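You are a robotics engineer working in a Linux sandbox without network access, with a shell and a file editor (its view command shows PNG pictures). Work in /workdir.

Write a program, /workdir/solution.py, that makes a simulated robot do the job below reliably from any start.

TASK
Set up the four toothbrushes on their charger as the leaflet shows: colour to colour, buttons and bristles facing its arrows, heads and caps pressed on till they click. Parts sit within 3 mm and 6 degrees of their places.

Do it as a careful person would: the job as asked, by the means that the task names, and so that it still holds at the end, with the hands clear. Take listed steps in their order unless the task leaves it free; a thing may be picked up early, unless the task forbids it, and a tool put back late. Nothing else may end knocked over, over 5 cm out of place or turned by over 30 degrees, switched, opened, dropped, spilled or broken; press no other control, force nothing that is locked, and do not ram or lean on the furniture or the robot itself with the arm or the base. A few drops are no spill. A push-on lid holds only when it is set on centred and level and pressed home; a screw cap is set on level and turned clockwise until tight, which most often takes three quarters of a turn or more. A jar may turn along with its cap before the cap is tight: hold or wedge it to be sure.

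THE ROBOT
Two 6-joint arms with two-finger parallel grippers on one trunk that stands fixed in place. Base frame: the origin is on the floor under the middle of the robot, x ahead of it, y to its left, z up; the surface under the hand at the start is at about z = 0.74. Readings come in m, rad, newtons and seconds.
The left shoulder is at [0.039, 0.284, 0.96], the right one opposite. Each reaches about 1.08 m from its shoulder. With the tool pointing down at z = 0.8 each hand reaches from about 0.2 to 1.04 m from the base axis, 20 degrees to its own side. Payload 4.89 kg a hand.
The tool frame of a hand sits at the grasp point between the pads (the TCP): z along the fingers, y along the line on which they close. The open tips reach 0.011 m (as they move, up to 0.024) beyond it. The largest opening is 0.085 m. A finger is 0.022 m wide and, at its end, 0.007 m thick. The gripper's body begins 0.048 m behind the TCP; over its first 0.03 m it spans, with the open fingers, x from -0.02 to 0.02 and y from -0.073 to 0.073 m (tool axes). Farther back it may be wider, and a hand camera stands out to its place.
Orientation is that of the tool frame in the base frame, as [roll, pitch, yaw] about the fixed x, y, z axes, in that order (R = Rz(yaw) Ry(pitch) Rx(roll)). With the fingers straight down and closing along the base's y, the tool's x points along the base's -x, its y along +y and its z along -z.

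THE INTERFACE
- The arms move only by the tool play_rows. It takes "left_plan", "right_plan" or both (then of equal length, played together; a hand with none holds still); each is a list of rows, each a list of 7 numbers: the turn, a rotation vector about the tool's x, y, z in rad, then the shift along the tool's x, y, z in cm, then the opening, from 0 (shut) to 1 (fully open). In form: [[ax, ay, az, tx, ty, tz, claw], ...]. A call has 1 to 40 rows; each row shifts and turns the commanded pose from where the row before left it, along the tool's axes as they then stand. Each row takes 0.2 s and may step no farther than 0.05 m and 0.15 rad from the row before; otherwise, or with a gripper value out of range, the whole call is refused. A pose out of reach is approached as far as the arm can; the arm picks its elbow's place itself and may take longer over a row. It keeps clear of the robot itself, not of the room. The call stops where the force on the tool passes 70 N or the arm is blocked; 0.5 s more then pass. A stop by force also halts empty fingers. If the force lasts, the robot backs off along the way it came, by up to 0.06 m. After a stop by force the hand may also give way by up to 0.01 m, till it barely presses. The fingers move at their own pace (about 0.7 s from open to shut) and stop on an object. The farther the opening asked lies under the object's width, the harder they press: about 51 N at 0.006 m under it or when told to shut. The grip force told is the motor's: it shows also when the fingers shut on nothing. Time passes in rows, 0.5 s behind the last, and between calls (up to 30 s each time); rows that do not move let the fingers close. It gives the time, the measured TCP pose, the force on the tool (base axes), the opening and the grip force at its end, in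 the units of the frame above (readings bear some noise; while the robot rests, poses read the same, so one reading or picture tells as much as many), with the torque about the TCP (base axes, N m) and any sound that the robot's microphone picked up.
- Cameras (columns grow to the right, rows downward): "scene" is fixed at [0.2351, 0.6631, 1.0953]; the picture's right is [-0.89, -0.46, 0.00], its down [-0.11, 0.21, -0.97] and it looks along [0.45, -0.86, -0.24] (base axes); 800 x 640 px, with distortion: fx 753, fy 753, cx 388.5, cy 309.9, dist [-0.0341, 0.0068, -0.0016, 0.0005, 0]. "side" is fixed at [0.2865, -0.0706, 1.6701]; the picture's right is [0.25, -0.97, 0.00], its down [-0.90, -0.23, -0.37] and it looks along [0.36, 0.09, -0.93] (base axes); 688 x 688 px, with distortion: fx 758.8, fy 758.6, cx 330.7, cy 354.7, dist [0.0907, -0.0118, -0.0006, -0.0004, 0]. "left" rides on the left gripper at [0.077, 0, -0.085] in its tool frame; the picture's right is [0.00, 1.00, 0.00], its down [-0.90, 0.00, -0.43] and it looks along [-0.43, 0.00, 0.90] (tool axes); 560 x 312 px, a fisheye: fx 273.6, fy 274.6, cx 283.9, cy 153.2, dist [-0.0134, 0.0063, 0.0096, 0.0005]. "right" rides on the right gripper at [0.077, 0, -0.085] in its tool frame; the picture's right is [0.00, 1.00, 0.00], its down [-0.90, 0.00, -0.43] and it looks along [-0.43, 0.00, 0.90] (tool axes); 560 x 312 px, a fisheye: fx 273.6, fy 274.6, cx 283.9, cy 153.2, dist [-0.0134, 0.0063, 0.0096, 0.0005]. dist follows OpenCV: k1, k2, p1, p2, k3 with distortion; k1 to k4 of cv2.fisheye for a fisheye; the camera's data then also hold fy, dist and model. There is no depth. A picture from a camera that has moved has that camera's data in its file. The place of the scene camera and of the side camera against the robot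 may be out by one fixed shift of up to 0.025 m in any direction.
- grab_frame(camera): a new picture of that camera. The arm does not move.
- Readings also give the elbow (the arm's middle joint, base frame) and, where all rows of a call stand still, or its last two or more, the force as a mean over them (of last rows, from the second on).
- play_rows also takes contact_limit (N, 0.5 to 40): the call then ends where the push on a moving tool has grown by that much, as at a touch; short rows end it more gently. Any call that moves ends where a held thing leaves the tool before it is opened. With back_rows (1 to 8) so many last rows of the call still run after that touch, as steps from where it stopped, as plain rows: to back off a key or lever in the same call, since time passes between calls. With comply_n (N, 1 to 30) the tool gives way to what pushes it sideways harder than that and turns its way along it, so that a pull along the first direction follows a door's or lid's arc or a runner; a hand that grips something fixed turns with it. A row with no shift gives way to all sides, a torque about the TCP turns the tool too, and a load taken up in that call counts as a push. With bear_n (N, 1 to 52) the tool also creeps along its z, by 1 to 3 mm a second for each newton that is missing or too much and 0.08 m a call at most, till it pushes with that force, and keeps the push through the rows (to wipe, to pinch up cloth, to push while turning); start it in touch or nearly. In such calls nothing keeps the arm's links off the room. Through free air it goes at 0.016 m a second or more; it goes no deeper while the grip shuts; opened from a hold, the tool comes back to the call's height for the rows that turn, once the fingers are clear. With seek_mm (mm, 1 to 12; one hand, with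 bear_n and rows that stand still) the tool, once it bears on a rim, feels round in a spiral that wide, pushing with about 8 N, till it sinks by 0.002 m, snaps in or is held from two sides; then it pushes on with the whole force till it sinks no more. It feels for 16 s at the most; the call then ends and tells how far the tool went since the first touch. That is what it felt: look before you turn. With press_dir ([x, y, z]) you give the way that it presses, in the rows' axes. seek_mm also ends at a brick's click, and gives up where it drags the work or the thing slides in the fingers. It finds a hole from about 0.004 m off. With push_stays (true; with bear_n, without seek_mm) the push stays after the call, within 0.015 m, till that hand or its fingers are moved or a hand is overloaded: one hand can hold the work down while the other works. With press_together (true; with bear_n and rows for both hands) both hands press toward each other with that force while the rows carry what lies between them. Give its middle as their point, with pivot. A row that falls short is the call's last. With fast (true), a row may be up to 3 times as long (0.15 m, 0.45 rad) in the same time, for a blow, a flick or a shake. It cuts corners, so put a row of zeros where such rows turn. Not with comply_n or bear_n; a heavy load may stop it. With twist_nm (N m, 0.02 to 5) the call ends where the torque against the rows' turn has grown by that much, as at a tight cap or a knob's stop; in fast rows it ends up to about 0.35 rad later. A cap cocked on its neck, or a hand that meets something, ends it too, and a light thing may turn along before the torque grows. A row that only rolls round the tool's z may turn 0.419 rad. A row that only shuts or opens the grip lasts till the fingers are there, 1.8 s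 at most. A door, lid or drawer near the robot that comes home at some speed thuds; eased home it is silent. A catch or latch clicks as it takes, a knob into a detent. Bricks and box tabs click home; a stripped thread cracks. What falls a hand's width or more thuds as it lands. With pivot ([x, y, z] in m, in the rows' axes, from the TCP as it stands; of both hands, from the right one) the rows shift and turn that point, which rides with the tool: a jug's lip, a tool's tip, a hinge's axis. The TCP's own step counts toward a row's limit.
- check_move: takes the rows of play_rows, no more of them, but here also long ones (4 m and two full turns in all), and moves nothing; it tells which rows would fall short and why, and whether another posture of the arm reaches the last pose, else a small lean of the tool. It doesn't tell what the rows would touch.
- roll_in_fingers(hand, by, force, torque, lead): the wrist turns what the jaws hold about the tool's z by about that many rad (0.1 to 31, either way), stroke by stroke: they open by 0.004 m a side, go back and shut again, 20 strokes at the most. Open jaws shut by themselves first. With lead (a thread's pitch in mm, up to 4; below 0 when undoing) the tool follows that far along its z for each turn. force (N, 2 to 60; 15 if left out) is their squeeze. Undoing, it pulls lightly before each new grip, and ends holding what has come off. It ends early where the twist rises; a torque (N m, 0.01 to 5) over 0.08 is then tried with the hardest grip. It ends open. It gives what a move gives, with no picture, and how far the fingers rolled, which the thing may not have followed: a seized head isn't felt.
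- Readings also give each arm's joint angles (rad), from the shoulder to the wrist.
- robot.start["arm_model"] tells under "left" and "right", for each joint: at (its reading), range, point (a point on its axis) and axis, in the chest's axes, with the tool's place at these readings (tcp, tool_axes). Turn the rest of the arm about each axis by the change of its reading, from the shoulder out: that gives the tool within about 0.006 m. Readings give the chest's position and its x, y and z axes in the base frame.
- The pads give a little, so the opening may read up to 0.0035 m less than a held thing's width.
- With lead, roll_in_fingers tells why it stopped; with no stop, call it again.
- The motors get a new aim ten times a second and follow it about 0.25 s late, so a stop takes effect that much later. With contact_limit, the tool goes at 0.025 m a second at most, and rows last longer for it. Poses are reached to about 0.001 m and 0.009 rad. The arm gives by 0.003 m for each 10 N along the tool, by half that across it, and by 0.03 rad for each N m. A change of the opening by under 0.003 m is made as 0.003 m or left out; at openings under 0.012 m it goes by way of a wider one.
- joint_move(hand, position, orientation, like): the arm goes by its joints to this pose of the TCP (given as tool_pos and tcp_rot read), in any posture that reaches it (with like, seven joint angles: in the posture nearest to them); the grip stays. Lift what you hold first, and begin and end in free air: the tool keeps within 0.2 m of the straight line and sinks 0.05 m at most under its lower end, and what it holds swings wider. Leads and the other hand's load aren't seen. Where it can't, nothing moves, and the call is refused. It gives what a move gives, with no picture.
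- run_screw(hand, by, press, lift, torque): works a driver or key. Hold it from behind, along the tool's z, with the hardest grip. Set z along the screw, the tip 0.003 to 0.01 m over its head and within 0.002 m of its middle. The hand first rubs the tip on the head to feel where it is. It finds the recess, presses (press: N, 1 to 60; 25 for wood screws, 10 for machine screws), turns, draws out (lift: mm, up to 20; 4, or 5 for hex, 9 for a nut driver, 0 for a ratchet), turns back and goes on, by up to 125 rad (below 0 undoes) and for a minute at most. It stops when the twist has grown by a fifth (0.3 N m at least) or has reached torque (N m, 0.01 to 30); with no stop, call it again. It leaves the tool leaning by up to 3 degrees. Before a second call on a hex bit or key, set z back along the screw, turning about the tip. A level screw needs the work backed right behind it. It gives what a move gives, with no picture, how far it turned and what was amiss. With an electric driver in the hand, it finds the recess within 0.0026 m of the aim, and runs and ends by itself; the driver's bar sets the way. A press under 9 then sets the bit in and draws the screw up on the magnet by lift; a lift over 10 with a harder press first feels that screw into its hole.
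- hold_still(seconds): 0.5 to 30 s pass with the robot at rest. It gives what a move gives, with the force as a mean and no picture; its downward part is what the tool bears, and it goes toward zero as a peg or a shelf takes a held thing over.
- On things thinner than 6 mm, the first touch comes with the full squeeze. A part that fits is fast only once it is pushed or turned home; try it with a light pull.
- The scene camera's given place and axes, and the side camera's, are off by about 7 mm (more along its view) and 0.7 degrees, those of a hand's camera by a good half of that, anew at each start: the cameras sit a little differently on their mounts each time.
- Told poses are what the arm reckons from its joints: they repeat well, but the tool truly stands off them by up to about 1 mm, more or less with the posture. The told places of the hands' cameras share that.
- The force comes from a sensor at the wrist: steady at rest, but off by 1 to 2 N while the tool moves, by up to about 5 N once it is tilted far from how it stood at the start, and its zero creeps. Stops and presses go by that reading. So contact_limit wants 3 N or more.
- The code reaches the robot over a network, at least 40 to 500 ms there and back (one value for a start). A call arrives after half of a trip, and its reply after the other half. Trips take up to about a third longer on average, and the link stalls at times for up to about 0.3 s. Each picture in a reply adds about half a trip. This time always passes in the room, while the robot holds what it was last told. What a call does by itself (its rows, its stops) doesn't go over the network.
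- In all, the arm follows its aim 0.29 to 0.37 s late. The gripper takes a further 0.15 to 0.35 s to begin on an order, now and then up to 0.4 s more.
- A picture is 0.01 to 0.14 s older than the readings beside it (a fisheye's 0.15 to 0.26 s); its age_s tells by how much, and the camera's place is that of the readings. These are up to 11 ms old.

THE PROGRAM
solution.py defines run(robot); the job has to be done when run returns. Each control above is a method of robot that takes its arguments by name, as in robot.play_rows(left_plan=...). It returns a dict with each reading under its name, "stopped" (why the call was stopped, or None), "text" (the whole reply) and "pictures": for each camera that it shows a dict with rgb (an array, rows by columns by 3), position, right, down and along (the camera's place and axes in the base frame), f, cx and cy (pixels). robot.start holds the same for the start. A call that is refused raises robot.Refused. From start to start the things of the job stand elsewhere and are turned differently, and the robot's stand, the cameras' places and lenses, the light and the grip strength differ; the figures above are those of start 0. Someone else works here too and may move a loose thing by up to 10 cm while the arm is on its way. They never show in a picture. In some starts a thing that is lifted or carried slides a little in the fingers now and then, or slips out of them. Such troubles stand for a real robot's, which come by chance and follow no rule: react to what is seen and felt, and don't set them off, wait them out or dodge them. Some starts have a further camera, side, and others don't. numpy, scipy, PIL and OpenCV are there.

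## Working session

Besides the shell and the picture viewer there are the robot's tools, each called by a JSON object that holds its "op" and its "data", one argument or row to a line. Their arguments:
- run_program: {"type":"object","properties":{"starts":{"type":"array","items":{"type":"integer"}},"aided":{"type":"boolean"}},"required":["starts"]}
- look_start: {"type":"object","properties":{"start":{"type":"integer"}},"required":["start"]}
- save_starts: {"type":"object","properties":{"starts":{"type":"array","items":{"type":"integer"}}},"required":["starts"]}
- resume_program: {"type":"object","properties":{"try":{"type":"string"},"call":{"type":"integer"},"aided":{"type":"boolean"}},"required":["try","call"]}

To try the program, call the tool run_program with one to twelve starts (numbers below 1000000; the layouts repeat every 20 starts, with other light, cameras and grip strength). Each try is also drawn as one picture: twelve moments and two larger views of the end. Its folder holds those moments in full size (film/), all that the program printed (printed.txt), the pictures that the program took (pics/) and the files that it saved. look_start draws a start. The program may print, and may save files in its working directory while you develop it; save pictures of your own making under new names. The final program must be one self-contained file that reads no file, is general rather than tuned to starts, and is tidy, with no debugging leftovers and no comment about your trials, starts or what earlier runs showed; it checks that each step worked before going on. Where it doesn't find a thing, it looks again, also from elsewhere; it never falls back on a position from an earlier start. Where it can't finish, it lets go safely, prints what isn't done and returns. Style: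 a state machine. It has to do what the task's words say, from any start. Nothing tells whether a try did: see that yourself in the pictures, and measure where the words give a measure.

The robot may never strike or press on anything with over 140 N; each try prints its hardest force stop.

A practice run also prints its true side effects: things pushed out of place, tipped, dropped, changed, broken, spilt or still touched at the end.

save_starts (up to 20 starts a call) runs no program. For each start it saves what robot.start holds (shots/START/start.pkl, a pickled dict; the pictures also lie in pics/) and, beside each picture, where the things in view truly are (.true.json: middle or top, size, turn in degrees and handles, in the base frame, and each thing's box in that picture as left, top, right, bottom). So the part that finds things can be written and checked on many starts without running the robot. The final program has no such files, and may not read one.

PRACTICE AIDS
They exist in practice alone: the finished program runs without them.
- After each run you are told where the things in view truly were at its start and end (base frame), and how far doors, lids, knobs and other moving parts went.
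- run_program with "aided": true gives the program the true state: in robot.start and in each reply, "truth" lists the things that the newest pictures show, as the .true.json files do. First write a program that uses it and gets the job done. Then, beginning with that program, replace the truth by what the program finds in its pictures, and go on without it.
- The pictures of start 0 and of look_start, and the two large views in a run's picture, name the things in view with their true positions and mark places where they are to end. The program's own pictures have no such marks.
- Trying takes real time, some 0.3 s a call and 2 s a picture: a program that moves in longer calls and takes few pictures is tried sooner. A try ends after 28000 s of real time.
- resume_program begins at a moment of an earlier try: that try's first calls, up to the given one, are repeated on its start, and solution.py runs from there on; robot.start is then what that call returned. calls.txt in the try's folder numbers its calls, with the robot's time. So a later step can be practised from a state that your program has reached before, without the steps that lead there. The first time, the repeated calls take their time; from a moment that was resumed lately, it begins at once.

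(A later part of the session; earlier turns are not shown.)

```bash
cd /workdir && cat src/a_geometry.py src/b_motion.py
```

```text
"""Set up four electric toothbrushes on their charger.

The hand cameras survey the table and are calibrated on the charger, which is
then set down flat with its arrows toward the robot. Handles, heads and caps
follow in the leaflet's order. A part that is not upright is first stood up on
a free spot. One hand carries a part while the other watches it line up with
its seat. The class Job at the end is the state machine that runs all this.

Lengths are in metres, angles in radians, and poses are 4 x 4 matrices.
"""
import itertools
from collections import namedtuple

import cv2
import numpy as np
from scipy import ndimage
from scipy.spatial.transform import Rotation

MM = 1e-3
DEG = np.pi / 180
X, Y, Z = np.eye(3)
COLOURS = ("blue", "orange", "green", "pink")


class Setback(Exception):
    """A step did not work out; the state machine decides how to go on."""


# ------------------------------------------------------------------ geometry

def norm(v):
    return np.linalg.norm(v, axis=-1)


def unit(v):
    return v / np.maximum(norm(v), 1e-12)[..., None]


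def dot(a, b):
    return np.sum(a * b, axis=-1)


def wrap(angle):
    return (angle + np.pi) % (2 * np.pi) - np.pi


def rot(vector):
    return Rotation.from_rotvec(vector).as_matrix()


def rotvec(matrix):
    return Rotation.from_matrix(matrix).as_rotvec()


def heading(angle):
    """The level unit vector(s) at this angle from the x axis."""
    angle = np.asarray(angle, float)
    return np.stack([np.cos(angle), np.sin(angle), np.zeros_like(angle)], -1)


def bearing(v):
    return np.arctan2(v[..., 1], v[..., 0])


def angle_between(a, b):
    return np.arctan2(norm(np.cross(a, b)), dot(a, b))


def angle_about(axis, a, b):
    """The turn about the axis that takes direction a toward direction b."""
    return np.arctan2(dot(np.cross(a, b), axis), dot(a, b) - dot(a, axis) * dot(b, axis))


def pose(rotation=np.eye(3), origin=(0, 0, 0)):
    rotation, origin = np.asarray(rotation), np.asarray(origin)
    out = np.zeros(np.broadcast_shapes(rotation.shape[:-2], origin.shape[:-1]) + (4, 4))
    out[..., :3, :3], out[..., :3, 3], out[..., 3, 3] = rotation, origin, 1
    return out


def shift(vector):
    return pose(origin=vector)


def spin(angle):
    return pose(rot(np.multiply.outer(angle, Z)))


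def nudge(step):
    """The pose(s) for three distances and a rotation vector."""
    return pose(rot(step[..., 3:]), step[..., :3])


def frame(z, x, origin):
    """The pose with this z axis whose x axis is nearest to the given one."""
    z = unit(np.asarray(z, float))
    y = unit(np.cross(z, x))
    return pose(np.stack([np.cross(y, z), y, np.broadcast_to(z, y.shape)], -1), origin)


def inv(t):
    return np.linalg.inv(t)


def carry(t, points):
    """Points (n, 3) given in the frame(s) t, in the frame that t is given in."""
    return points @ np.swapaxes(t[..., :3, :3], -1, -2) + t[..., None, :3, 3]


def local(t, points):
    return (points - t[..., None, :3, 3]) @ t[..., :3, :3]


def along(t, height):
    """The point at this height on the z axis of the frame(s) t."""
    return t[..., :3, 3] + height * t[..., :3, 2]


def between(a, b, share):
    """Poses on the straight way from a to b."""
    turn = rotvec(a[:3, :3].T @ b[:3, :3])
    return pose(a[:3, :3] @ rot(np.multiply.outer(share, turn)),
                a[:3, 3] + np.multiply.outer(share, b[:3, 3] - a[:3, 3]))


def gap(a, b):
    """Distance and angle between poses."""
    trace = np.sum(a[..., :3, :3] * b[..., :3, :3], axis=(-1, -2))
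    return norm(a[..., :3, 3] - b[..., :3, 3]), np.arccos(np.clip((trace - 1) / 2, -1, 1))


def box_distance(points, low, high):
    out = np.maximum(low - points, points - high)
    return norm(np.maximum(out, 0)) + np.minimum(out.max(-1), 0)


def lattice(*axes):
    return np.stack(np.meshgrid(*axes, indexing="ij"), -1).reshape(-1, len(axes)).astype(float)


def circle(radius, height, count):
    return radius * heading(np.arange(count) * 2 * np.pi / count) + height * Z


# ---------------------------------------------------------------- the things

class Shape:
    """A part as a solid of revolution: z runs up from its foot, x is its front.

    The profile lists (height, radius) in mm; up to `coloured` it has the
    part's colour. The outline is the profile that clearances are kept from.
    """

    def __init__(self, name, profile, coloured, outline=None):
        self.name = name
        self.profile = np.array(profile) * MM
        self.outline = np.array(outline or profile) * MM
        self.coloured = coloured * MM
        self.length = self.outline[-1, 0]
        self.radius = self.outline[:, 1].max()
        heights = np.arange(0.002, self.length, 0.006)
        radii = np.minimum(self.radius_at(heights), np.minimum(heights, self.length - heights))
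        rims = np.vstack([circle(r, h, 10) for h, r in self.outline[[0, -1]] if r > 0.004])
        self.balls = np.vstack([np.c_[np.outer(heights, Z), radii], np.c_[rims, np.zeros(len(rims))]])

    def radius_at(self, height):
        return np.interp(height, *self.outline.T)


HANDLE = Shape("handle", [(0, 14), (100, 14), (111, 12.6), (122, 8.6), (122.01, 2.1), (140, 2.1)], 100)
HEAD = Shape("head", [(0, 7.5), (18, 7.5), (35, 3.6), (48, 3.4)], 48,
             outline=[(0, 7.5), (18, 7.5), (35, 3.6), (49, 3.4), (50, 6.5), (70, 6.5)])
CAP = Shape("cap", [(0, 12), (28.5, 12), (32, 9)], 32)
CUP = Shape("cup", [(0, 20), (22, 20)], 22)

# How high a seated part's foot is on what bears it, and how far it slides on to get there.
SEAT_HEIGHT = {HANDLE: 0, HEAD: 0.122, CAP: 0.041}
OVERLAP = {HANDLE: 0.022, HEAD: 0.018, CAP: 0.029}

# The charger's frame lies under the middle of its row of cups; x follows the arrows.
CUP_PLACES = np.array([-90, -30, 30, 90]) * MM
PLATE = np.array([[-36.5, -125, 0], [48.5, 125, 16]]) * MM
DECK = PLATE[1, 2]
RIM = DECK + CUP.length
BOARD = np.array([[-155, -330, 0], [155, 330, 10]]) * MM
PEG_HEIGHT = 0.012
LEAFLET_WIDTH, LEAFLET_HEIGHT, LEAFLET_LEAN = 0.42, 0.265, 28 * DEG


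class Part:
    def __init__(self, shape, colour):
        self.shape, self.colour = shape, colour
        self.name = f"{colour} {shape.name}"
        self.balls = shape.balls
        self.pose = None
        self.seated = False
        self.tries = 0


class Charger:
    name, seated = "charger", True

    def __init__(self):
        self.pose = None
        self.order = COLOURS
        self.rims = np.vstack([np.c_[circle(0.0145, RIM - 0.005, 10) + y * Y, np.full(10, 0.006)]
                               for y in CUP_PLACES])
        plate = lattice(np.linspace(*PLATE[:, 0], 5), np.linspace(*PLATE[:, 1], 13), [DECK / 2])
        self.balls = np.vstack([self.rims, np.c_[plate * [0.9, 0.96, 1], np.full(len(plate), DECK / 2)]])

    def socket(self, colour):
        """Where the handle of this colour belongs."""
        return self.pose @ shift([0, CUP_PLACES[self.order.index(colour)], DECK])


# ------------------------------------------------------------------ the arms

FULL_OPEN = 0.085


def fingertip(width):
    """How far the fingertips reach beyond the TCP at this opening."""
    return 0.0245 - 0.057 + np.sqrt(0.057 ** 2 - (width / 2 - 0.0057) ** 2)


def hand_boxes(width):
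    """The hand as boxes (low and high corner, tool frame), and the room each wants."""
    inner, tip = width / 2, fingertip(width)
    finger = [([-0.011, inner, tip - 0.038], [0.011, inner + 0.007, tip], 0),
              ([-0.008, inner, tip - 0.038], [0.008, inner + 0.014, tip - 0.006], 0),
              ([-0.02, inner, -0.048], [0.02, min(inner + 0.038, 0.075), tip - 0.034], 0.002)]
    mirrored = [([a[0], -b[1], a[2]], [b[0], -a[1], b[2]], room) for a, b, room in finger]
    body = [([-0.02, -0.073, -0.09], [0.02, 0.073, -0.046], 0.003),
            ([-0.04, -0.04, -0.16], [0.04, 0.04, -0.085], 0.004),
            ([0.03, -0.014, -0.12], [0.1, 0.014, -0.072], 0.006),
            ([-0.062, -0.025, -0.118], [-0.03, 0.025, -0.072], 0.006)]
    return tuple(np.array(column) for column in zip(*finger, *mirrored, *body))


def hand_points(width):
    """Balls (x, y, z, radius) on the corners, edges and faces of the hand's boxes."""
    low, high, room = hand_boxes(width)
    share = lattice(*[[0, 0.5, 1]] * 3)
    points = low[:, None] + share * (high - low)[:, None]
    return np.c_[points.reshape(-1, 3), np.repeat(room, len(share))]


HAND_BALLS = np.array([[0, 0.035, 0, 0.032], [0, -0.035, 0, 0.032], [0, 0, 0, 0.03],
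                       [0, 0.042, -0.03, 0.038], [0, -0.042, -0.03, 0.038],
                       [0, 0.042, -0.07, 0.038], [0, -0.042, -0.07, 0.038],
                       [0, 0, -0.11, 0.05], [0.082, 0, -0.09, 0.024], [-0.045, 0, -0.095, 0.035]])


def placed(t, balls):
    """Balls (x, y, z, radius) carried by the pose(s) t."""
    centres = carry(t, balls[:, :3])
    return np.concatenate([centres, np.broadcast_to(balls[:, 3:], centres.shape[:-1] + (1,))], -1)


def downward(place, turn=0.0, lean=0.0):
    """A tool pose with the fingers down; unturned, its camera is on the robot's side."""
    return pose(rot(turn * Z) @ rot(-lean * Y) @ np.diag([-1.0, 1, -1]), place)


class Linkage:
    """Closed-form kinematics of one arm in its elbow-up posture.

    The six angles are: heading of the arm's plane, lean of the upper arm, bend
    of the elbow, and the tool's pitch in that plane, swing out of it, and roll.
    """

    def __init__(self, model, chest):
        point = np.array(model["point"]) + chest
        across = np.array(model["axis"][1])
        self.base = point[0]
        self.side = np.sign(self.base[1])
        self.upper = norm(np.cross(point[3] - point[0], across))
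        self.fore = norm(np.cross(point[4] - point[3], across))
        self.offset = (point[6] - point[0]) @ across
        self.wrist = abs((point[6] - point[5]) @ model["axis"][5])
        self.hand = abs((model["tcp"] + chest - point[5]) @ model["axis"][6])

    def angles(self, t):
        """The angles for the tool pose(s) t, and whether the arm can take them."""
        z = t[..., :3, 2]
        centre = t[..., :3, 3] - self.hand * z - self.base
        reach = np.maximum(norm(centre[..., :2]), 0.15)
        plane = np.arctan2(centre[..., 1], centre[..., 0]) - np.arcsin(self.offset / reach)
        out, across = heading(plane), heading(plane + np.pi / 2)
        link = unit(np.cross(z, across))
        end = centre - self.wrist * link
        span = np.hypot(dot(end, out), end[..., 2])
        bend = np.arccos(np.clip((span ** 2 - self.upper ** 2 - self.fore ** 2)
                                 / (2 * self.upper * self.fore), -1, 1))
        lean = (np.arctan2(dot(end, out), end[..., 2])
                - np.arctan2(self.fore * np.sin(bend), self.upper + self.fore * np.cos(bend)))
        pitch = np.arctan2(-link[..., 2], dot(link, out))
        swing = np.arcsin(np.clip(dot(z, across), -1, 1))
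        roll = angle_about(z, -link, t[..., :3, 0])
        fold = lean + bend - pitch
        able = ((bend > 0.3) & (bend < 2.55) & (lean > -0.9) & (reach > 0.2) & (abs(plane) < 1.5)
                & (abs(swing) < 1.1) & (abs(roll) < 2.95) & (fold > -0.2) & (fold < 3.9))
        return np.stack([plane, lean, bend, pitch, swing, roll], -1), able

    def chain(self, q):
        """Elbow, end of the forearm, the plane's normal, the wrist link and the tool pose."""
        plane, lean, bend, pitch, swing, roll = (q[..., i, None] for i in range(6))
        out, across = heading(plane[..., 0]), heading(plane[..., 0] + np.pi / 2)
        elbow = self.base + self.upper * (np.sin(lean) * out + np.cos(lean) * Z)
        end = elbow + self.fore * (np.sin(lean + bend) * out + np.cos(lean + bend) * Z)
        link = np.cos(pitch) * out - np.sin(pitch) * Z
        z = np.sin(swing) * across + np.cos(swing) * np.cross(across, link)
        x = -np.cos(roll) * link - np.sin(roll) * np.cross(z, link)
        origin = end + self.offset * across + self.wrist * link + self.hand * z
        return elbow, end, across, link, frame(z, x, origin)

    def tool(self, q):
        return self.chain(q)[-1]

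    def balls(self, q):
        """The arm's links, without the hand, as balls."""
        elbow, end, across, link, tool = self.chain(q)
        inward = self.offset * across
        centre = along(tool, -self.hand)
        links = [(self.base + inward, elbow + inward, 0.062, 7),
                 (elbow + 1.1 * inward, elbow, 0.07, 3),
                 (elbow, end, 0.048, 9),
                 (end, end + inward, 0.052, 3),
                 (end + inward - 0.02 * link, centre, 0.05, 3),
                 (along(tool, -self.hand - 0.02), along(tool, -0.16), 0.048, 3)]
        centres = [a + s * (b - a) for a, b, _, n in links for s in np.linspace(0, 1, n)]
        radii = [r for _, _, r, n in links for _ in range(n)]
        centres = np.stack(centres, -2)
        return np.concatenate([centres, np.broadcast_to(radii, centres.shape[:-1])[..., None]], -1)


class Arm:
    """One arm with its gripper and camera. `aim` mirrors the robot's commanded pose."""

    def __init__(self, robot, name):
        self.robot, self.name = robot, name
        self.linkage = Linkage(robot.start["arm_model"][name], np.array(robot.start["chest position"]))
        self.side = self.linkage.side
        self.rest = downward([0.33, 0.3 * self.side, 1.1])
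        self.mount_error = np.eye(4)
        self.calibrated = False
        self.palette = None
        self.held = None
        self.in_hand = None
        self.heard = ""
        self.read(robot.start)
        self.aim = self.tool
        self.opening = min(self.width, FULL_OPEN)

    def read(self, reply):
        rotation = Rotation.from_euler("xyz", reply[self.name + "_tcp_rot"]).as_matrix()
        self.tool = pose(rotation, reply[self.name + "_tool_pos"])
        self.width = reply[self.name + "_gripper_width"]
        self.force = np.array(reply[self.name + "_ft_force"])
        self.heard += str(reply.get("heard") or "")
        if self.held:
            self.held.pose = self.tool @ self.in_hand

    def hold(self, thing, place):
        thing.pose, self.held, self.in_hand = place, thing, inv(self.tool) @ place

    def links(self):
        return self.linkage.balls(self.linkage.angles(self.aim)[0])

    def play(self, poses, **options):
        """Go through the poses, one a row. Returns why the robot stopped, if it did."""
        for first in range(0, len(poses), 40):
            chunk = np.array([self.aim, *poses[first:first + 40]])
            steps = inv(chunk[:-1]) @ chunk[1:]
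            rows = np.c_[rotvec(steps[:, :3, :3]), 100 * steps[:, :3, 3],
                         np.full(len(steps), self.opening / FULL_OPEN)]
            try:
                reply = self.robot.play_rows(**{self.name + "_plan": rows.round(7).tolist()}, **options)
            except self.robot.Refused as refusal:
                raise Setback(f"a move was refused: {refusal}") from refusal
            self.read(reply)
            stopped = reply["stopped"] or ("out of reach" if "out of reach" in reply["text"] else None)
            self.aim = self.tool if stopped else chunk[-1]
            if stopped:
                return stopped
        return None

    def follow(self, legs, step=0.045):
        """Move through free air along finely sampled legs, easing in and out of each."""
        poses = []
        for leg in legs:
            distance, angle = gap(leg[:-1], leg[1:])
            effort = np.r_[0, np.cumsum(np.maximum(distance / step, angle / 0.135) + 1e-9)]
            speeds = np.r_[0.3, 0.7, np.ones(max(int(np.ceil(effort[-1] - 1.8)), 0)), 0.6, 0.2]
            if effort[-1] < 0.5:
                speeds = np.ones(2)
            marks = np.interp(np.cumsum(speeds) / speeds.sum() * effort[-1], effort, np.arange(len(leg)))
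            for mark in marks:
                i = min(int(mark), len(leg) - 2)
                poses.append(between(leg[i], leg[i + 1], mark - i))
        stopped = self.play(poses + poses[-1:])
        if stopped:
            raise Setback(f"the {self.name} arm stopped on its way: {stopped}")
        self.aim = between(self.aim, self.tool, 1.0 if gap(self.aim, self.tool)[0] > 0.003 else 0.25)

    def glide(self, goal, step=0.045):
        self.follow([between(self.aim, goal, np.linspace(0, 1, 5))], step)

    def feel(self, goal, limit, step=0.003):
        """Move straight toward the goal; True if a push of `limit` newtons ended the move."""
        distance, angle = gap(self.aim, goal)
        count = int(np.ceil(max(distance / step, angle / 0.05, 1)))
        stopped = self.play(between(self.aim, goal, np.arange(1, count + 1) / count), contact_limit=limit)
        if stopped and "force" not in stopped:
            raise Setback(f"the {self.name} arm stopped on its way: {stopped}")
        return bool(stopped)

    def grip(self, opening):
        if abs(opening - self.opening) > 1e-4:
            self.opening = opening
            self.play([self.aim] * 2)


# ------------------------------------------------------- clearances and ways

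class World:
    """Where everything is believed to be, and how to move among it."""

    def __init__(self, arms):
        self.arms = arms
        self.table = 0.74
        self.clutter = HANDLE.length + BOARD[1, 2]  # Kept clear of until the parts are found.
        self.inland = None  # A map of the distance from the table's edge.
        self.board = None
        self.leaflet = None
        self.walls = (-0.53, 0.53)
        self.pegs = []
        self.charger = Charger()
        self.parts = {(shape, colour): Part(shape, colour)
                      for shape in (HANDLE, HEAD, CAP) for colour in COLOURS}
        self.random = np.random.default_rng(0)

    def other(self, arm):
        return self.arms[self.arms[0] is arm]

    def mate(self, part):
        """What the part is set on."""
        return self.charger if part.shape is HANDLE else self.parts[HANDLE if part.shape is HEAD else HEAD, part.colour]

    def seat(self, part):
        """Where the part belongs, facing the charger's arrows."""
        socket = self.charger.socket(part.colour)
        below = socket if part.shape is HANDLE else self.mate(part).pose
        return frame(below[:3, 2], socket[:3, 0], along(below, SEAT_HEIGHT[part.shape]))

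    def off_board(self, points):
        """How far points (n, 3) lie beside the board; negative over it."""
        if self.board is None:
            return np.ones(len(points))
        return box_distance(local(self.board, points)[..., :2], *BOARD[:, :2])

    def ground(self, point):
        return self.table + BOARD[1, 2] * (self.off_board(point[None])[0] < 0)

    def obstacles(self, ignore=()):
        things = [self.charger, *self.parts.values()]
        balls = [placed(t.pose, t.balls) for t in things if t.pose is not None and t not in ignore]
        pegs = [np.r_[peg + height * Z, 0.002] for peg in self.pegs for height in (0.004, PEG_HEIGHT - 0.002)]
        return np.vstack(balls + pegs + [np.empty((0, 4))])

    def lookalikes(self, thing):
        """Balls round whatever else has the colour of this part."""
        if thing is self.charger:
            return np.empty((0, 4))
        balls = [placed(part.pose, part.balls[(part.balls[:, 2] < part.shape.coloured) & (part.balls[:, 3] > 0)])
                 for part in self.parts.values()
                 if part.colour == thing.colour and part is not thing and part.pose is not None]
        cup = np.vstack([circle(radius, height, 10) for radius in (0.005, 0.015) for height in (0.005, 0.018)])
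        balls.append(placed(self.charger.socket(thing.colour), np.c_[cup, np.full(len(cup), 0.006)]))
        return np.vstack(balls) + [0, 0, 0, 0.0015]

    def room_distance(self, points):
        """Distance of points from the table, board, leaflet, walls and the robot's trunk."""
        x, y, z = np.moveaxis(points, -1, 0)
        terms = [z - self.table - self.clutter, y - self.walls[0], self.walls[1] - y, np.maximum(x - 0.17, z - 1.03)]
        if self.board is not None:
            terms.append(box_distance(local(self.board, points), *BOARD))
        if self.leaflet is not None:
            x, y, z = np.moveaxis(local(self.leaflet, points), -1, 0)
            face = z * np.sin(LEAFLET_LEAN) - x * np.cos(LEAFLET_LEAN)
            terms += [np.maximum(face, np.maximum(abs(y) - LEAFLET_WIDTH / 2, z - LEAFLET_HEIGHT) - 0.01),
                      0.17 - x]
        return np.min(terms, axis=0)

    def clearance(self, arm, q, width, load=None, ignore=()):
        """The least room round the arm at each row of angles; the load is balls in the tool frame."""
        tool, links = arm.linkage.tool(q), arm.linkage.balls(q)
        other = self.other(arm)
        beside = np.vstack([other.links(), placed(other.aim, HAND_BALLS)]) + [0, 0, 0, 0.015]
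        balls = np.vstack([self.obstacles((arm.held, *ignore)), beside])
        low, high, room = hand_boxes(width)
        centres = local(tool, balls[:, :3])
        rows, near = np.nonzero(norm(centres + 0.07 * Z) - balls[:, 3] < 0.16)
        least = np.full(len(q), 0.04)
        np.minimum.at(least, rows,
                      (box_distance(centres[rows, near, None], low, high) - room).min(-1) - balls[near, 3])
        outer = [placed(tool, hand_points(width)), links[:, -12:]]
        pairs = [(links, beside), (links[:, -12:], balls[balls[:, 3] > 0])]
        if load is not None:
            outer.append(placed(tool, load))
            pairs.append((outer[-1], balls))
        for own, others in pairs:
            a, b = own[..., :3], others[:, :3]
            squares = dot(a, a)[..., None] + dot(b, b) - 2 * a @ b.T
            apart = np.sqrt(np.maximum(squares, 0)) - own[..., 3:] - others[:, 3]
            least = np.minimum(least, apart.min((1, 2)))
        outer = np.concatenate(outer, 1)
        return np.minimum(least, (self.room_distance(outer[..., :3]) - outer[..., 3]).min(1))

    def room_at(self, arm, tools, width, load=None, ignore=()):
        """Clearance at each tool pose; -1 where the arm cannot take it."""
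        q, able = arm.linkage.angles(tools)
        room = np.full(len(tools), -1.0)
        index = np.flatnonzero(able)
        for first in range(0, len(index), 100):
            some = index[first:first + 100]
            room[some] = self.clearance(arm, q[some], width, load, ignore)
        return room

    def way(self, arm, goal, room=-0.002):
        """Legs of tool poses that lead clear of everything to a goal with this much room, or None."""
        load = placed(arm.in_hand, arm.held.balls) if arm.held else None
        ends = np.array([arm.aim, goal])
        (start, finish), able = arm.linkage.angles(ends)
        tight = self.clearance(arm, np.array([start, finish]), arm.width, load)
        if not able[1] or tight[1] < room:
            return None

        def leg(a, b):
            count = 3 + int(np.max(abs(b - a) * [80, 80, 60, 40, 40, 15]))
            q = a + np.linspace(0, 1, count)[:, None] * (b - a)
            tools = arm.linkage.tool(q)
            away = norm(tools[:, None, :3, 3] - ends[:, :3, 3])
            wanted = np.minimum((tight - 0.002 + 0.04 * away).min(1), 0.015)
            for rows in (slice(count // 8, None, 5), slice(None)):
                if np.any(self.clearance(arm, q[rows], arm.width, load) < wanted[rows]):
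                    return None
            return tools

        def raised(tool, height, aside=0.0):
            tool = shift(max(height - tool[2, 3], 0) * Z + aside) @ tool
            inward = unit((arm.linkage.base - tool[:3, 3]) * [1, 1, 0])
            q, able = arm.linkage.angles(shift(np.outer(np.arange(0, 0.3, 0.02), inward)) @ tool)
            return q[np.argmax(able)] if able.any() else None

        def detours():
            yield []
            lowest = ends[:, 2, 3].min()
            for height in lowest + np.array([0.03, 0.07, 0.12, 0.17, 0.23, 0.3]):
                first, last = raised(arm.aim, height), raised(goal, height)
                unturned = raised(pose(arm.aim[:3, :3], goal[:3, 3]), height)
                yield from ([last], [first], [first, last], [first, unturned, last])
            for _ in range(60):
                height = lowest + self.random.uniform(0, 0.3)
                yield [raised(end, height, self.random.normal(0, 0.06, 3) * [1, 1, 0]) for end in ends]

        for stops in detours():
            if any(q is None for q in stops):
                continue
            stops = [start, *(q for q in stops if min(norm(q - start), norm(q - finish)) > 1e-3), finish]
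            legs = list(itertools.takewhile(lambda tools: tools is not None, map(leg, stops, stops[1:])))
            if len(legs) == len(stops) - 1:
                return legs
        return None

    def travel(self, arm, goal):
        """Take the arm to the goal, sending the other one home if it is in the way."""
        if max(gap(arm.aim, goal)) < 0.004:
            return
        legs = self.way(arm, goal)
        other = self.other(arm)
        if legs is None and goal is not arm.rest and not other.held:
            self.travel(other, other.rest)
            legs = self.way(arm, goal)
        if legs is None:
            raise Setback(f"no clear way for the {arm.name} arm")
        arm.follow(legs, 0.035 if arm.held else 0.045)
```

```bash
cd /workdir && cat src/c_view.py src/e_look.py
```

```text
# ------------------------------------------------------------------ pictures

CAMERA = frame([-0.43, 0, 0.903], Y, [0.077, 0, -0.085])
# Hue, the spread it may have, and the least saturation, once the picture is white-balanced.
HUES = {"blue": (218, 28, 0.3), "orange": (23, 13, None), "green": (127, 40, 0.22), "pink": (342, 19, 0.22)}


def ramp(value, low, high):
    return np.clip((value - low) / (high - low), 0, 1)


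def aimed(target, distance, azimuth, slant, roll=0.0):
    """Tool pose(s) whose camera looks at the target from this side, `slant` off the vertical."""
    slant = np.asarray(slant)[..., None]
    sight = -np.sin(slant) * heading(azimuth) - np.cos(slant) * Z
    camera = frame(sight, heading(azimuth - np.pi / 2), target - np.asarray(distance)[..., None] * sight)
    return camera @ spin(roll) @ pose(rot(-4 * DEG * X)) @ inv(CAMERA)


def ray_box(origin, rays, low, high):
    """How far along each ray it enters each box, in ray lengths; infinite where it misses."""
    rays = np.where(abs(rays) < 1e-9, 1e-9, rays)[..., None, :]
    a, b = (low - origin) / rays, (high - origin) / rays
    enter, leave = np.minimum(a, b).max(-1), np.maximum(a, b).min(-1)
    return np.where((enter < leave) & (enter > 0), enter, np.inf)


def behind_balls(eye, points, balls):
    """Which points (n, 3) the balls hide from the eye."""
    rays, centres = points - eye, balls[:, :3] - eye
    depth = unit(rays) @ centres.T
    hit = dot(centres, centres) - depth ** 2 < balls[:, 3] ** 2
    return np.any(hit & (depth > 0) & (depth < norm(rays)[:, None]), 1)


def behind_hand(eye, points, tool, width):
    low, high, _ = hand_boxes(width)
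    eye = local(tool, eye[None])[0]
    return ray_box(eye, local(tool, points) - eye, low - 0.0008, high + 0.0008).min(-1) < 1


class Palette:
    """White balance of one camera, and how saturated the wooden table looks to it."""

    def __init__(self, views):
        pixels = np.vstack([cv2.blur(view.raw, (3, 3))[:view.size[1] * 3 // 5:3, ::3].reshape(-1, 3)
                            for view in views]).astype(np.float32)
        _, saturation, value = cv2.cvtColor(pixels[None], cv2.COLOR_RGB2HSV)[0].T
        grey = pixels[(saturation < 0.3) & (value > 60) & (value < 240)]
        self.white = np.median(grey / grey.mean(1, keepdims=True), 0)
        hue, saturation, _ = cv2.cvtColor(pixels[None] / self.white, cv2.COLOR_RGB2HSV)[0].T
        self.wood = np.median(saturation[(abs(hue - 28) < 18) & (saturation > 0.25)])


class View:
    """One picture of a hand's fisheye camera, with where both hands stood."""

    def __init__(self, picture, arm, hands):
        self.arm, self.hands = arm, hands
        self.raw = np.ascontiguousarray(picture["rgb"], np.uint8)
        self.size = np.array(self.raw.shape[1::-1])
        self.focal = np.array([picture["f"], picture["fy"]])
        self.centre = np.array([picture["cx"], picture["cy"]])
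        self.bend = np.r_[np.array(picture["dist"])[::-1], 1]
        self.told = frame(picture["along"], picture["right"], picture["position"])
        self.offset = np.eye(4)
        self.layers = {}

    @property
    def camera(self):
        return self.told @ self.arm.mount_error @ self.offset

    @property
    def eye(self):
        return self.camera[:3, 3]

    def project(self, points):
        camera = self.camera
        ray = (points - camera[:3, 3]) @ camera[:3, :3]
        sideways = norm(ray[..., :2]) + 1e-12
        angle = np.minimum(np.arctan2(sideways, ray[..., 2]), 1.5)
        scale = angle * np.polyval(self.bend, angle * angle) / sideways
        return ray[..., :2] * scale[..., None] * self.focal + self.centre

    def layer(self, name):
        """The balanced picture ("rgb"), or how surely each pixel shows a colour, wood or open view."""
        if not self.layers:
            rgb = self.raw.astype(np.float32) / self.arm.palette.white
            hue, saturation, value = cv2.split(cv2.cvtColor(cv2.GaussianBlur(rgb, (0, 0), 0.7), cv2.COLOR_RGB2HSV))

            def like(middle, spread, least):
                return (ramp(abs((hue - middle + 180) % 360 - 180), spread + 4, spread - 4)
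                        * ramp(saturation, least - 0.04, least + 0.04) * ramp(saturation * value, 6, 11))

            self.layers = {colour: like(middle, spread, least or self.arm.palette.wood + 0.11)
                           for colour, (middle, spread, least) in HUES.items()}
            self.layers.update(rgb=rgb, value=value, open=self.open_view(),
                               wood=like(28, 14, 0.2) * (1 - self.layers["orange"]))
        return self.layers[name]

    def open_view(self):
        mask = np.zeros(self.size[::-1], np.uint8)
        cv2.circle(mask, tuple(self.centre.astype(int).tolist()), int(self.focal[0]), 1, -1)
        for tool, width in self.hands:
            corners = carry(tool, hand_points(width)[:, :3]).reshape(-1, 27, 3)
            for box, ahead in zip(corners, unit(corners - self.eye) @ self.camera[:3, 2]):
                if ahead.min() > 0.05:
                    cv2.fillConvexPoly(mask, cv2.convexHull(self.project(box).round().astype(np.int32)), 0)
        return mask.astype(np.float32)

    def sample(self, name, pixels):
        layer = self.layer(name)
        flat = pixels.reshape(-1, 2).astype(np.float32)
        sheet = np.pad(flat, ((0, 256 - len(flat) % 256), (0, 0))).reshape(-1, 256, 2)
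        values = cv2.remap(layer, sheet, None, cv2.INTER_LINEAR)
        return values.reshape((-1,) + layer.shape[2:])[:len(flat)].reshape(pixels.shape[:-1] + layer.shape[2:])

    def at(self, name, points):
        return self.sample(name, self.project(points))

    def sees(self, points, blockers):
        pixels = self.project(points)
        seen = np.all((pixels > 4) & (pixels < self.size - 5), -1) & (norm(pixels - self.centre) < self.focal[0])
        for tool, width in self.hands:
            seen &= ~behind_hand(self.eye, points, tool, width)
        return seen & ~behind_balls(self.eye, points, blockers)

    def find_edges(self, colour, pixels, normals, reach):
        """Where along each normal the colour ends, in pixels; NaN where it doesn't."""
        steps = np.arange(-reach - 3, reach + 3.1, 0.5)
        line = pixels[:, None] + steps[:, None] * normals[:, None]
        rgb = self.sample("rgb", line)
        rows = np.arange(len(pixels))
        if colour == "white":
            amount = rgb.min(-1)
            member = amount / np.maximum(amount.max(1, keepdims=True), 80)
        else:
            member = self.sample(colour, line)
        drop = (member[:, :-12] + member[:, 2:-10] + member[:, 4:-8]
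                - member[:, 8:-4] - member[:, 10:-2] - member[:, 12:]) / 3
        best = np.argmax(drop * (1 - 0.25 * (steps[6:-6] / reach) ** 2), 1)
        if colour != "white":
            # Only the share of the colour that the background lacks counts, so shadows don't.
            outside = unit(rgb[rows, best + 12] + 15)
            inside = rgb[rows, best]
            amount = dot(rgb, (inside - dot(inside, outside)[:, None] * outside)[:, None])
        slope = -ndimage.gaussian_filter1d(amount, 1.2, axis=1, order=1, mode="nearest")
        window = best[:, None] + np.arange(2, 11)
        weight = slope[rows[:, None], window]
        weight = np.maximum(weight - 0.4 * weight.max(1, keepdims=True), 1e-9)
        fringe = 0.35 * (colour != "white")
        return np.where(drop[rows, best] > 0.35, dot(weight, steps[window]) / weight.sum(1) + fringe, np.nan)


# --------------------------------------------------- fitting models to edges

ARROW = np.array([[29.8, -6.2, 0], [41.6, 0, 0], [29.8, 6.2, 0]]) * MM
BUTTON_HEIGHT, BUTTON_RADIUS, BUTTON_FACE = 82 * MM, 5 * MM, 15.5 * MM
STRIPE_HEIGHTS, STRIPE_HALF, STRIPE_FACE = np.linspace(47, 63, 7) * MM, 1.25 * MM, 14.4 * MM


def silhouette(shape, eye):
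    """Points on the edge of the coloured body as seen from the eye, with tangents and outward vectors."""
    profile = shape.profile[shape.profile[:, 0] <= shape.coloured]
    slopes = np.diff(profile[:, 1]) / np.diff(profile[:, 0])
    found = []
    for (low, radius), (high, _), slope in zip(profile, profile[1:], slopes):
        cosine = (radius + slope * (eye[2] - low)) / norm(eye[:2])
        for sign in (-1, 1) if abs(cosine) < 1 else ():
            out = heading(np.arctan2(eye[1], eye[0]) + sign * np.arccos(cosine))
            rise = np.arange(0.001, high - low, 0.002)[:, None]
            points = (low + rise) * Z + (radius + slope * rise) * out
            found.append(np.stack(np.broadcast_arrays(points, Z + slope * out, out - slope * Z)))
    out = circle(1, 0, 2 * int(shape.radius / 0.0007))
    normals = [-Z + 0 * out, *(unit(out - slope * Z) for slope in slopes), Z + 0 * out]
    for (height, radius), below, above in zip(profile, normals, normals[1:]):
        points = radius * out + height * Z
        shows = [dot(normal, eye - points) for normal in (below, above)]
        if height == shape.coloured < shape.length:
            keep, outward = shows[0] > 0.25 * norm(eye[:2]), above
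        else:
            keep = shows[0] * shows[1] < 0
            outward = unit(abs(shows[1])[:, None] * below + abs(shows[0])[:, None] * above)
        found.append(np.stack([points, np.cross(Z, out), outward])[:, keep])
    return np.concatenate(found, 1)


def button_edges(eye):
    """Like silhouette, for the white button and stripe that stand proud of a handle's front."""
    out = np.vstack([circle(1, 0, 16)[:, [2, 0, 1]], np.repeat([Y, -Y], len(STRIPE_HEIGHTS), 0)])
    points = np.vstack([BUTTON_RADIUS * out[:16] + BUTTON_HEIGHT * Z + BUTTON_FACE * X,
                        STRIPE_HALF * out[16:] + np.outer(np.tile(STRIPE_HEIGHTS, 2), Z) + STRIPE_FACE * X])
    wall_shows = dot(out, eye - points) > 0
    points[wall_shows, 0] = np.sqrt(HANDLE.radius ** 2 - points[wall_shows, 1] ** 2)
    facing = dot(unit(points * [1, 1, 0]), unit((eye - points) * [1, 1, 0])) > 0.5
    return np.stack([points, np.cross(X, out), -out])[:, facing]


def model_edges(thing, eye, marks):
    """Lists (colour, edges) for a part or the charger, in its own frame."""
    if isinstance(thing, Charger):
        sides = np.roll(ARROW, -1, 0) - ARROW
        arrow = np.concatenate([np.stack([ARROW + share * sides, unit(sides), unit(np.cross(sides, Z))])
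                                for share in np.linspace(0.25, 0.75, 5)], 1)
        moves = [np.array([y * Y + DECK * Z, 0 * Y, 0 * Y])[:, None] for y in CUP_PLACES]
        cups = [(colour, silhouette(CUP, eye - move[0, 0]) + move) for colour, move in zip(thing.order, moves)]
        arrows = np.concatenate([arrow + move for move in moves], 1)
        return cups + [("white", arrows[:, ~behind_balls(eye, arrows[0], thing.rims)])] * marks
    edges = silhouette(thing.shape, eye)
    if thing.shape is HEAD:
        brush = np.c_[np.outer([0.054, 0.06, 0.066], Z), np.full(3, 0.009)]
        edges = edges[:, ~behind_balls(eye, edges[0], brush) & (edges[0, :, 2] < 0.044)]
    if thing.shape is HANDLE:
        edges = edges[:, abs(edges[0, :, 2] - 0.096) > 0.0035]
        edges = np.concatenate([edges] + [button_edges(eye)] * marks, 1)
    return [(thing.colour, edges)]


class Estimate:
    """A pose under refinement, and how far it may stray from where it began.

    `stray` gives three distances and three angles, along and about the axes of
    the frame `about` (the pose itself if left out).
    """

    def __init__(self, start, stray, about=None):
        self.pose, self.start, self.stray = start, start, np.array(stray)
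        self.about = start if about is None else about

    def strain(self, t):
        moved = inv(self.about) @ t @ inv(self.start) @ self.about
        return np.concatenate([moved[..., :3, 3], rotvec(moved[..., :3, :3])], -1) / self.stray


class Guess(Estimate):
    """The estimate for a part or the charger; with `marks`, its button or arrows count too."""

    def __init__(self, world, thing, start, stray=(0.02, 0.02, 0.02, 0.3, 0.3, 0.3), about=None, marks=False):
        super().__init__(start, stray, about)
        self.thing, self.marks = thing, marks
        self.blockers, self.lookalikes = world.obstacles([thing]), world.lookalikes(thing)
        self.support = []

    @property
    def match(self):
        """The share of its expected edges that the pictures bear out."""
        found, expected = np.sum(self.support, 0)
        return found / max(expected, 20)

    @property
    def matches(self):
        """The same for each picture; NaN for one that hardly shows the thing."""
        return np.array([found / expected if expected >= 12 else np.nan for found, expected in self.support])

    def edge_errors(self, view, reach):
        """For each model edge in sight: its point, its miss in pixels, and the pixels per metre it moves."""
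        found = []
        for colour, edges in model_edges(self.thing, local(self.pose, view.eye[None])[0], self.marks):
            points, tangents, outward = edges @ self.pose[:3, :3].T
            points = points + self.pose[:3, 3]
            seen = view.sees(points, self.blockers)
            seen &= ~behind_balls(view.eye, points + unit(points - view.eye), self.lookalikes)
            points, tangents, outward = points[seen], tangents[seen], outward[seen]
            pixels = view.project(points)
            rate = (view.project(points[:, None] + 1e-5 * np.eye(3)) - pixels[:, None]) / 1e-5
            normals = unit(np.einsum("nk,nkj->nj", tangents, rate))[:, ::-1] * [1, -1]
            normals *= np.sign(np.einsum("nk,nkj,nj->n", outward, rate, normals))[:, None]
            miss = view.find_edges(colour, pixels, normals, reach) if seen.any() else np.empty(0)
            found.append(np.c_[points, miss, np.einsum("nkj,nj->nk", rate, normals)])
        found = np.vstack(found)
        return found[:, :3], found[:, 3], found[:, 4:]


WIDE_REACHES = (14, 14, 10, 8, 6, 4, 3, 2, 2, 2)


def fit(guesses, views, reaches=(6, 4, 3, 2, 2), loose=(), camera_stray=(0.001, 0.003)):
    """Refine the guesses by their edges. For each group of views in `loose`, the camera may shift."""
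    cameras = [Estimate(np.eye(4), np.repeat(camera_stray, 3)) for _ in loose]
    unknowns = [*guesses, *cameras]
    columns = {unknown: slice(6 * i, 6 * i + 6) for i, unknown in enumerate(unknowns)}
    for reach in reaches:
        normal, right = np.zeros((6 * len(unknowns),) * 2), np.zeros(6 * len(unknowns))
        for unknown, span in columns.items():
            strain = unknown.strain(unknown.pose)
            rows = (unknown.strain(unknown.pose @ nudge(1e-6 * np.eye(6))) - strain).T / 1e-6
            normal[span, span], right[span] = rows.T @ rows, -rows.T @ strain
        for guess in guesses:
            guess.support = []
            for view in views:
                points, miss, rate = guess.edge_errors(view, reach)
                guess.support.append((np.sum(abs(miss) < 1.2), len(miss)))
                good = np.isfinite(miss)
                points, miss, rate = points[good], miss[good], rate[good]
                rows = np.zeros((len(miss), len(right)))
                movers = [(guess, guess.pose, 1)]
                movers += [(camera, view.camera, -1) for camera, group in zip(cameras, loose) if view in group]
                for unknown, t, sign in movers:
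                    turned = sign * rate @ t[:3, :3]
                    rows[:, columns[unknown]] = np.c_[turned, np.cross(local(t, points), turned)]
                weight = 1 / (1 + (miss / (0.35 * reach)) ** 2)
                normal += rows.T @ (weight[:, None] * rows)
                right += rows.T @ (weight * miss)
        for unknown, step in zip(unknowns, np.linalg.solve(normal, right).reshape(-1, 6)):
            unknown.pose = unknown.pose @ nudge(step)
        for camera, group in zip(cameras, loose):
            for view in group:
                view.offset = camera.pose


def calibrate(world, arm, views):
    """Learn from pictures of the charger how the arm's camera sits on its mount. True if they all agree."""
    guess = Guess(world, world.charger, world.charger.pose, marks=True)
    fit([guess], views, WIDE_REACHES, loose=[views], camera_stray=(0.004, 0.01))
    agreed = guess.match > 0.75 and not np.any(guess.matches < 0.35)
    if agreed:
        world.charger.pose, arm.mount_error = guess.pose, arm.mount_error @ views[0].offset
    for view in views:
        view.offset = np.eye(4)
    return agreed


# ------------------------------------------------------------------- looking

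# Where each hand photographs its half of the table from: x, y, z, turn and lean in degrees.
SURVEY = np.array([[0.33, 0.3, 1.1, 0, 0], [0.55, 0.28, 1.05, 15, 0], [0.74, 0.26, 1.03, -10, 8],
                   [0.72, 0.05, 1.03, 0, 8], [0.55, 0.07, 1.05, 0, 0], [0.38, 0.07, 1.05, 0, -15]])


def look(world, arm):
    picture = arm.robot.grab_frame(camera=arm.name)["pictures"][arm.name]
    return View(picture, arm, [(each.tool, each.width) for each in world.arms])


def look_around(world, arm, scatter):
    """Photograph the arm's half of the table, from places up to `scatter` off the usual ones."""
    views = []
    for x, y, z, turn, lean in SURVEY:
        place = [x, y * arm.side, z] + world.random.uniform([-1, -1, 0], 1) * scatter
        legs = world.way(arm, downward(place, turn * arm.side * DEG, lean * DEG), 0.01)
        if legs:
            arm.follow(legs)
            views.append(look(world, arm))
    world.travel(arm, arm.rest)
    return views


def look_at(world, arm, points, azimuth, slant, distance, ignore=(), unlike=(), roll=0.0):
    """Photograph the points from about this side, with a free view that is unlike the views given."""
    target, other = points.mean(0), world.other(arm)
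    farther, aside, slants, rolled = lattice([0, 0.03, 0.06, 0.1, 0.15], np.arange(-180, 180, 15) * DEG,
                                             np.arange(10, 71, 15) * DEG, np.arange(-180, 180, 90) * DEG).T
    tools = aimed(target, distance + farther, azimuth + aside, slants, roll + rolled)
    eyes = (tools @ CAMERA)[:, :3, 3]
    cost = 6 * farther + 0.7 * abs(aside) + 1.5 * abs(slants - slant) + 0.3 * abs(rolled)
    for view in unlike:
        cost += 3 * ramp(angle_between(eyes - target, view.eye - target), 50 * DEG, 0)
    best = np.argsort(np.where(arm.linkage.angles(tools)[1], cost, np.inf))[:500]
    best = best[world.room_at(arm, tools[best], arm.width) > 0.014][:80]
    blockers = np.vstack([world.obstacles(ignore), other.links()])
    hidden = np.array([np.mean(behind_balls(eye, points, blockers) | behind_hand(eye, points, other.tool, other.width))
                       for eye in eyes[best]])
    for tool in tools[best[np.argsort(cost[best] + 3 * hidden)]][:12:3]:
        legs = world.way(arm, tool)
        if legs:
            arm.follow(legs)
            return look(world, arm)
    raise Setback(f"the {arm.name} camera finds no place to look from")


def body_points(part, low=0.0, high=1.0):
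    """Points on the part's coloured body, between these shares of its length."""
    heights = np.linspace(low, high, 4) * part.shape.coloured
    return carry(part.pose, np.vstack([circle(part.shape.radius_at(height), height, 4) for height in heights]))


def upright(part):
    return part.pose[2, 2] > np.cos(20 * DEG)


def examine(world, arm, part):
    """Look at a loose part from several sides, until its place, its foot and its front are all clear."""
    views, misses = [], 0
    for turn in np.array([35, -35, 0, 110, -110, 180]) * DEG * -arm.side:
        axis = part.pose[:3, 2]
        end_on = part.shape is CAP and abs(axis[2]) < 0.7
        azimuth = bearing(-np.copysign(1, axis[0]) * axis) if end_on else np.pi
        views.append(look_at(world, arm, body_points(part), azimuth + turn, (55 if end_on else 40) * DEG,
                             0.15 + 0.3 * part.shape.length, [part], views[-2:]))
        if len(views) < 2:
            continue
        guess = settle(world, part, part.pose, views)
        found = guess.pose
        if not np.all(guess.matches[-2:] > 0.7):
            views, misses = views[-2:], misses + 1
            found = search(world, part, views)
        if found is not None:
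            moved = norm(along(found, part.shape.coloured / 2) - along(part.pose, part.shape.coloured / 2))
            part.pose = found
            if (moved < 0.03 and find_foot(world, part, views)
                    and (part.shape is CAP or not upright(part) or find_front(world, part, views))):
                return
        elif misses > 1:
            break
    raise Setback(f"the {part.name} cannot be made out where it was")


def held_guess(world, arm):
    """A guess at the held part that allows for how it may slide between the pads."""
    part = arm.held
    stray = (0.001, 0.006, 0.006, 0.2, 0.02, 0.2 if part.shape is HANDLE else 0.001)
    return Guess(world, part, part.pose, stray, frame(part.pose[:3, 2], arm.tool[:3, 1], arm.tool[:3, 3]))


def standing_guess(world, thing, start):
    """A guess at the charger, or at a part on it, which may lean a little in its cup."""
    if thing is world.charger:
        return Guess(world, thing, start, (0.003, 0.003, 0.001, 0.003, 0.003, 0.02), marks=True)
    return Guess(world, thing, start, (0.0015, 0.0015, 0.004, 0.03, 0.03, 0.1 if thing.shape is HANDLE else 0.001),
                 world.charger.socket(thing.colour), marks=True)


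def see_in_hand(world, arm):
    """Learn from the arm's own camera how the part sits in its fingers. Returns the view."""
    part, view = arm.held, look(world, arm)
    guess = held_guess(world, arm)
    fit([guess], [view], WIDE_REACHES[2:])
    if guess.match < 0.75:
        to_middle = arm.in_hand @ shift(part.shape.coloured / 2 * Z)
        slid, _ = climb(lambda tools: likeness(part, [view], tools @ to_middle), arm.tool[None],
                        (0.008, 0.001, 0.008, 0, 0.3, 0), rounds=8)
        other = held_guess(world, arm)
        other.pose = slid @ arm.in_hand
        fit([other], [view], WIDE_REACHES[2:])
        guess = max(guess, other, key=lambda each: each.match)
    if guess.match < 0.45:
        raise Setback(f"the {part.name} does not show in the fingers")
    arm.hold(part, guess.pose)
    return view
```

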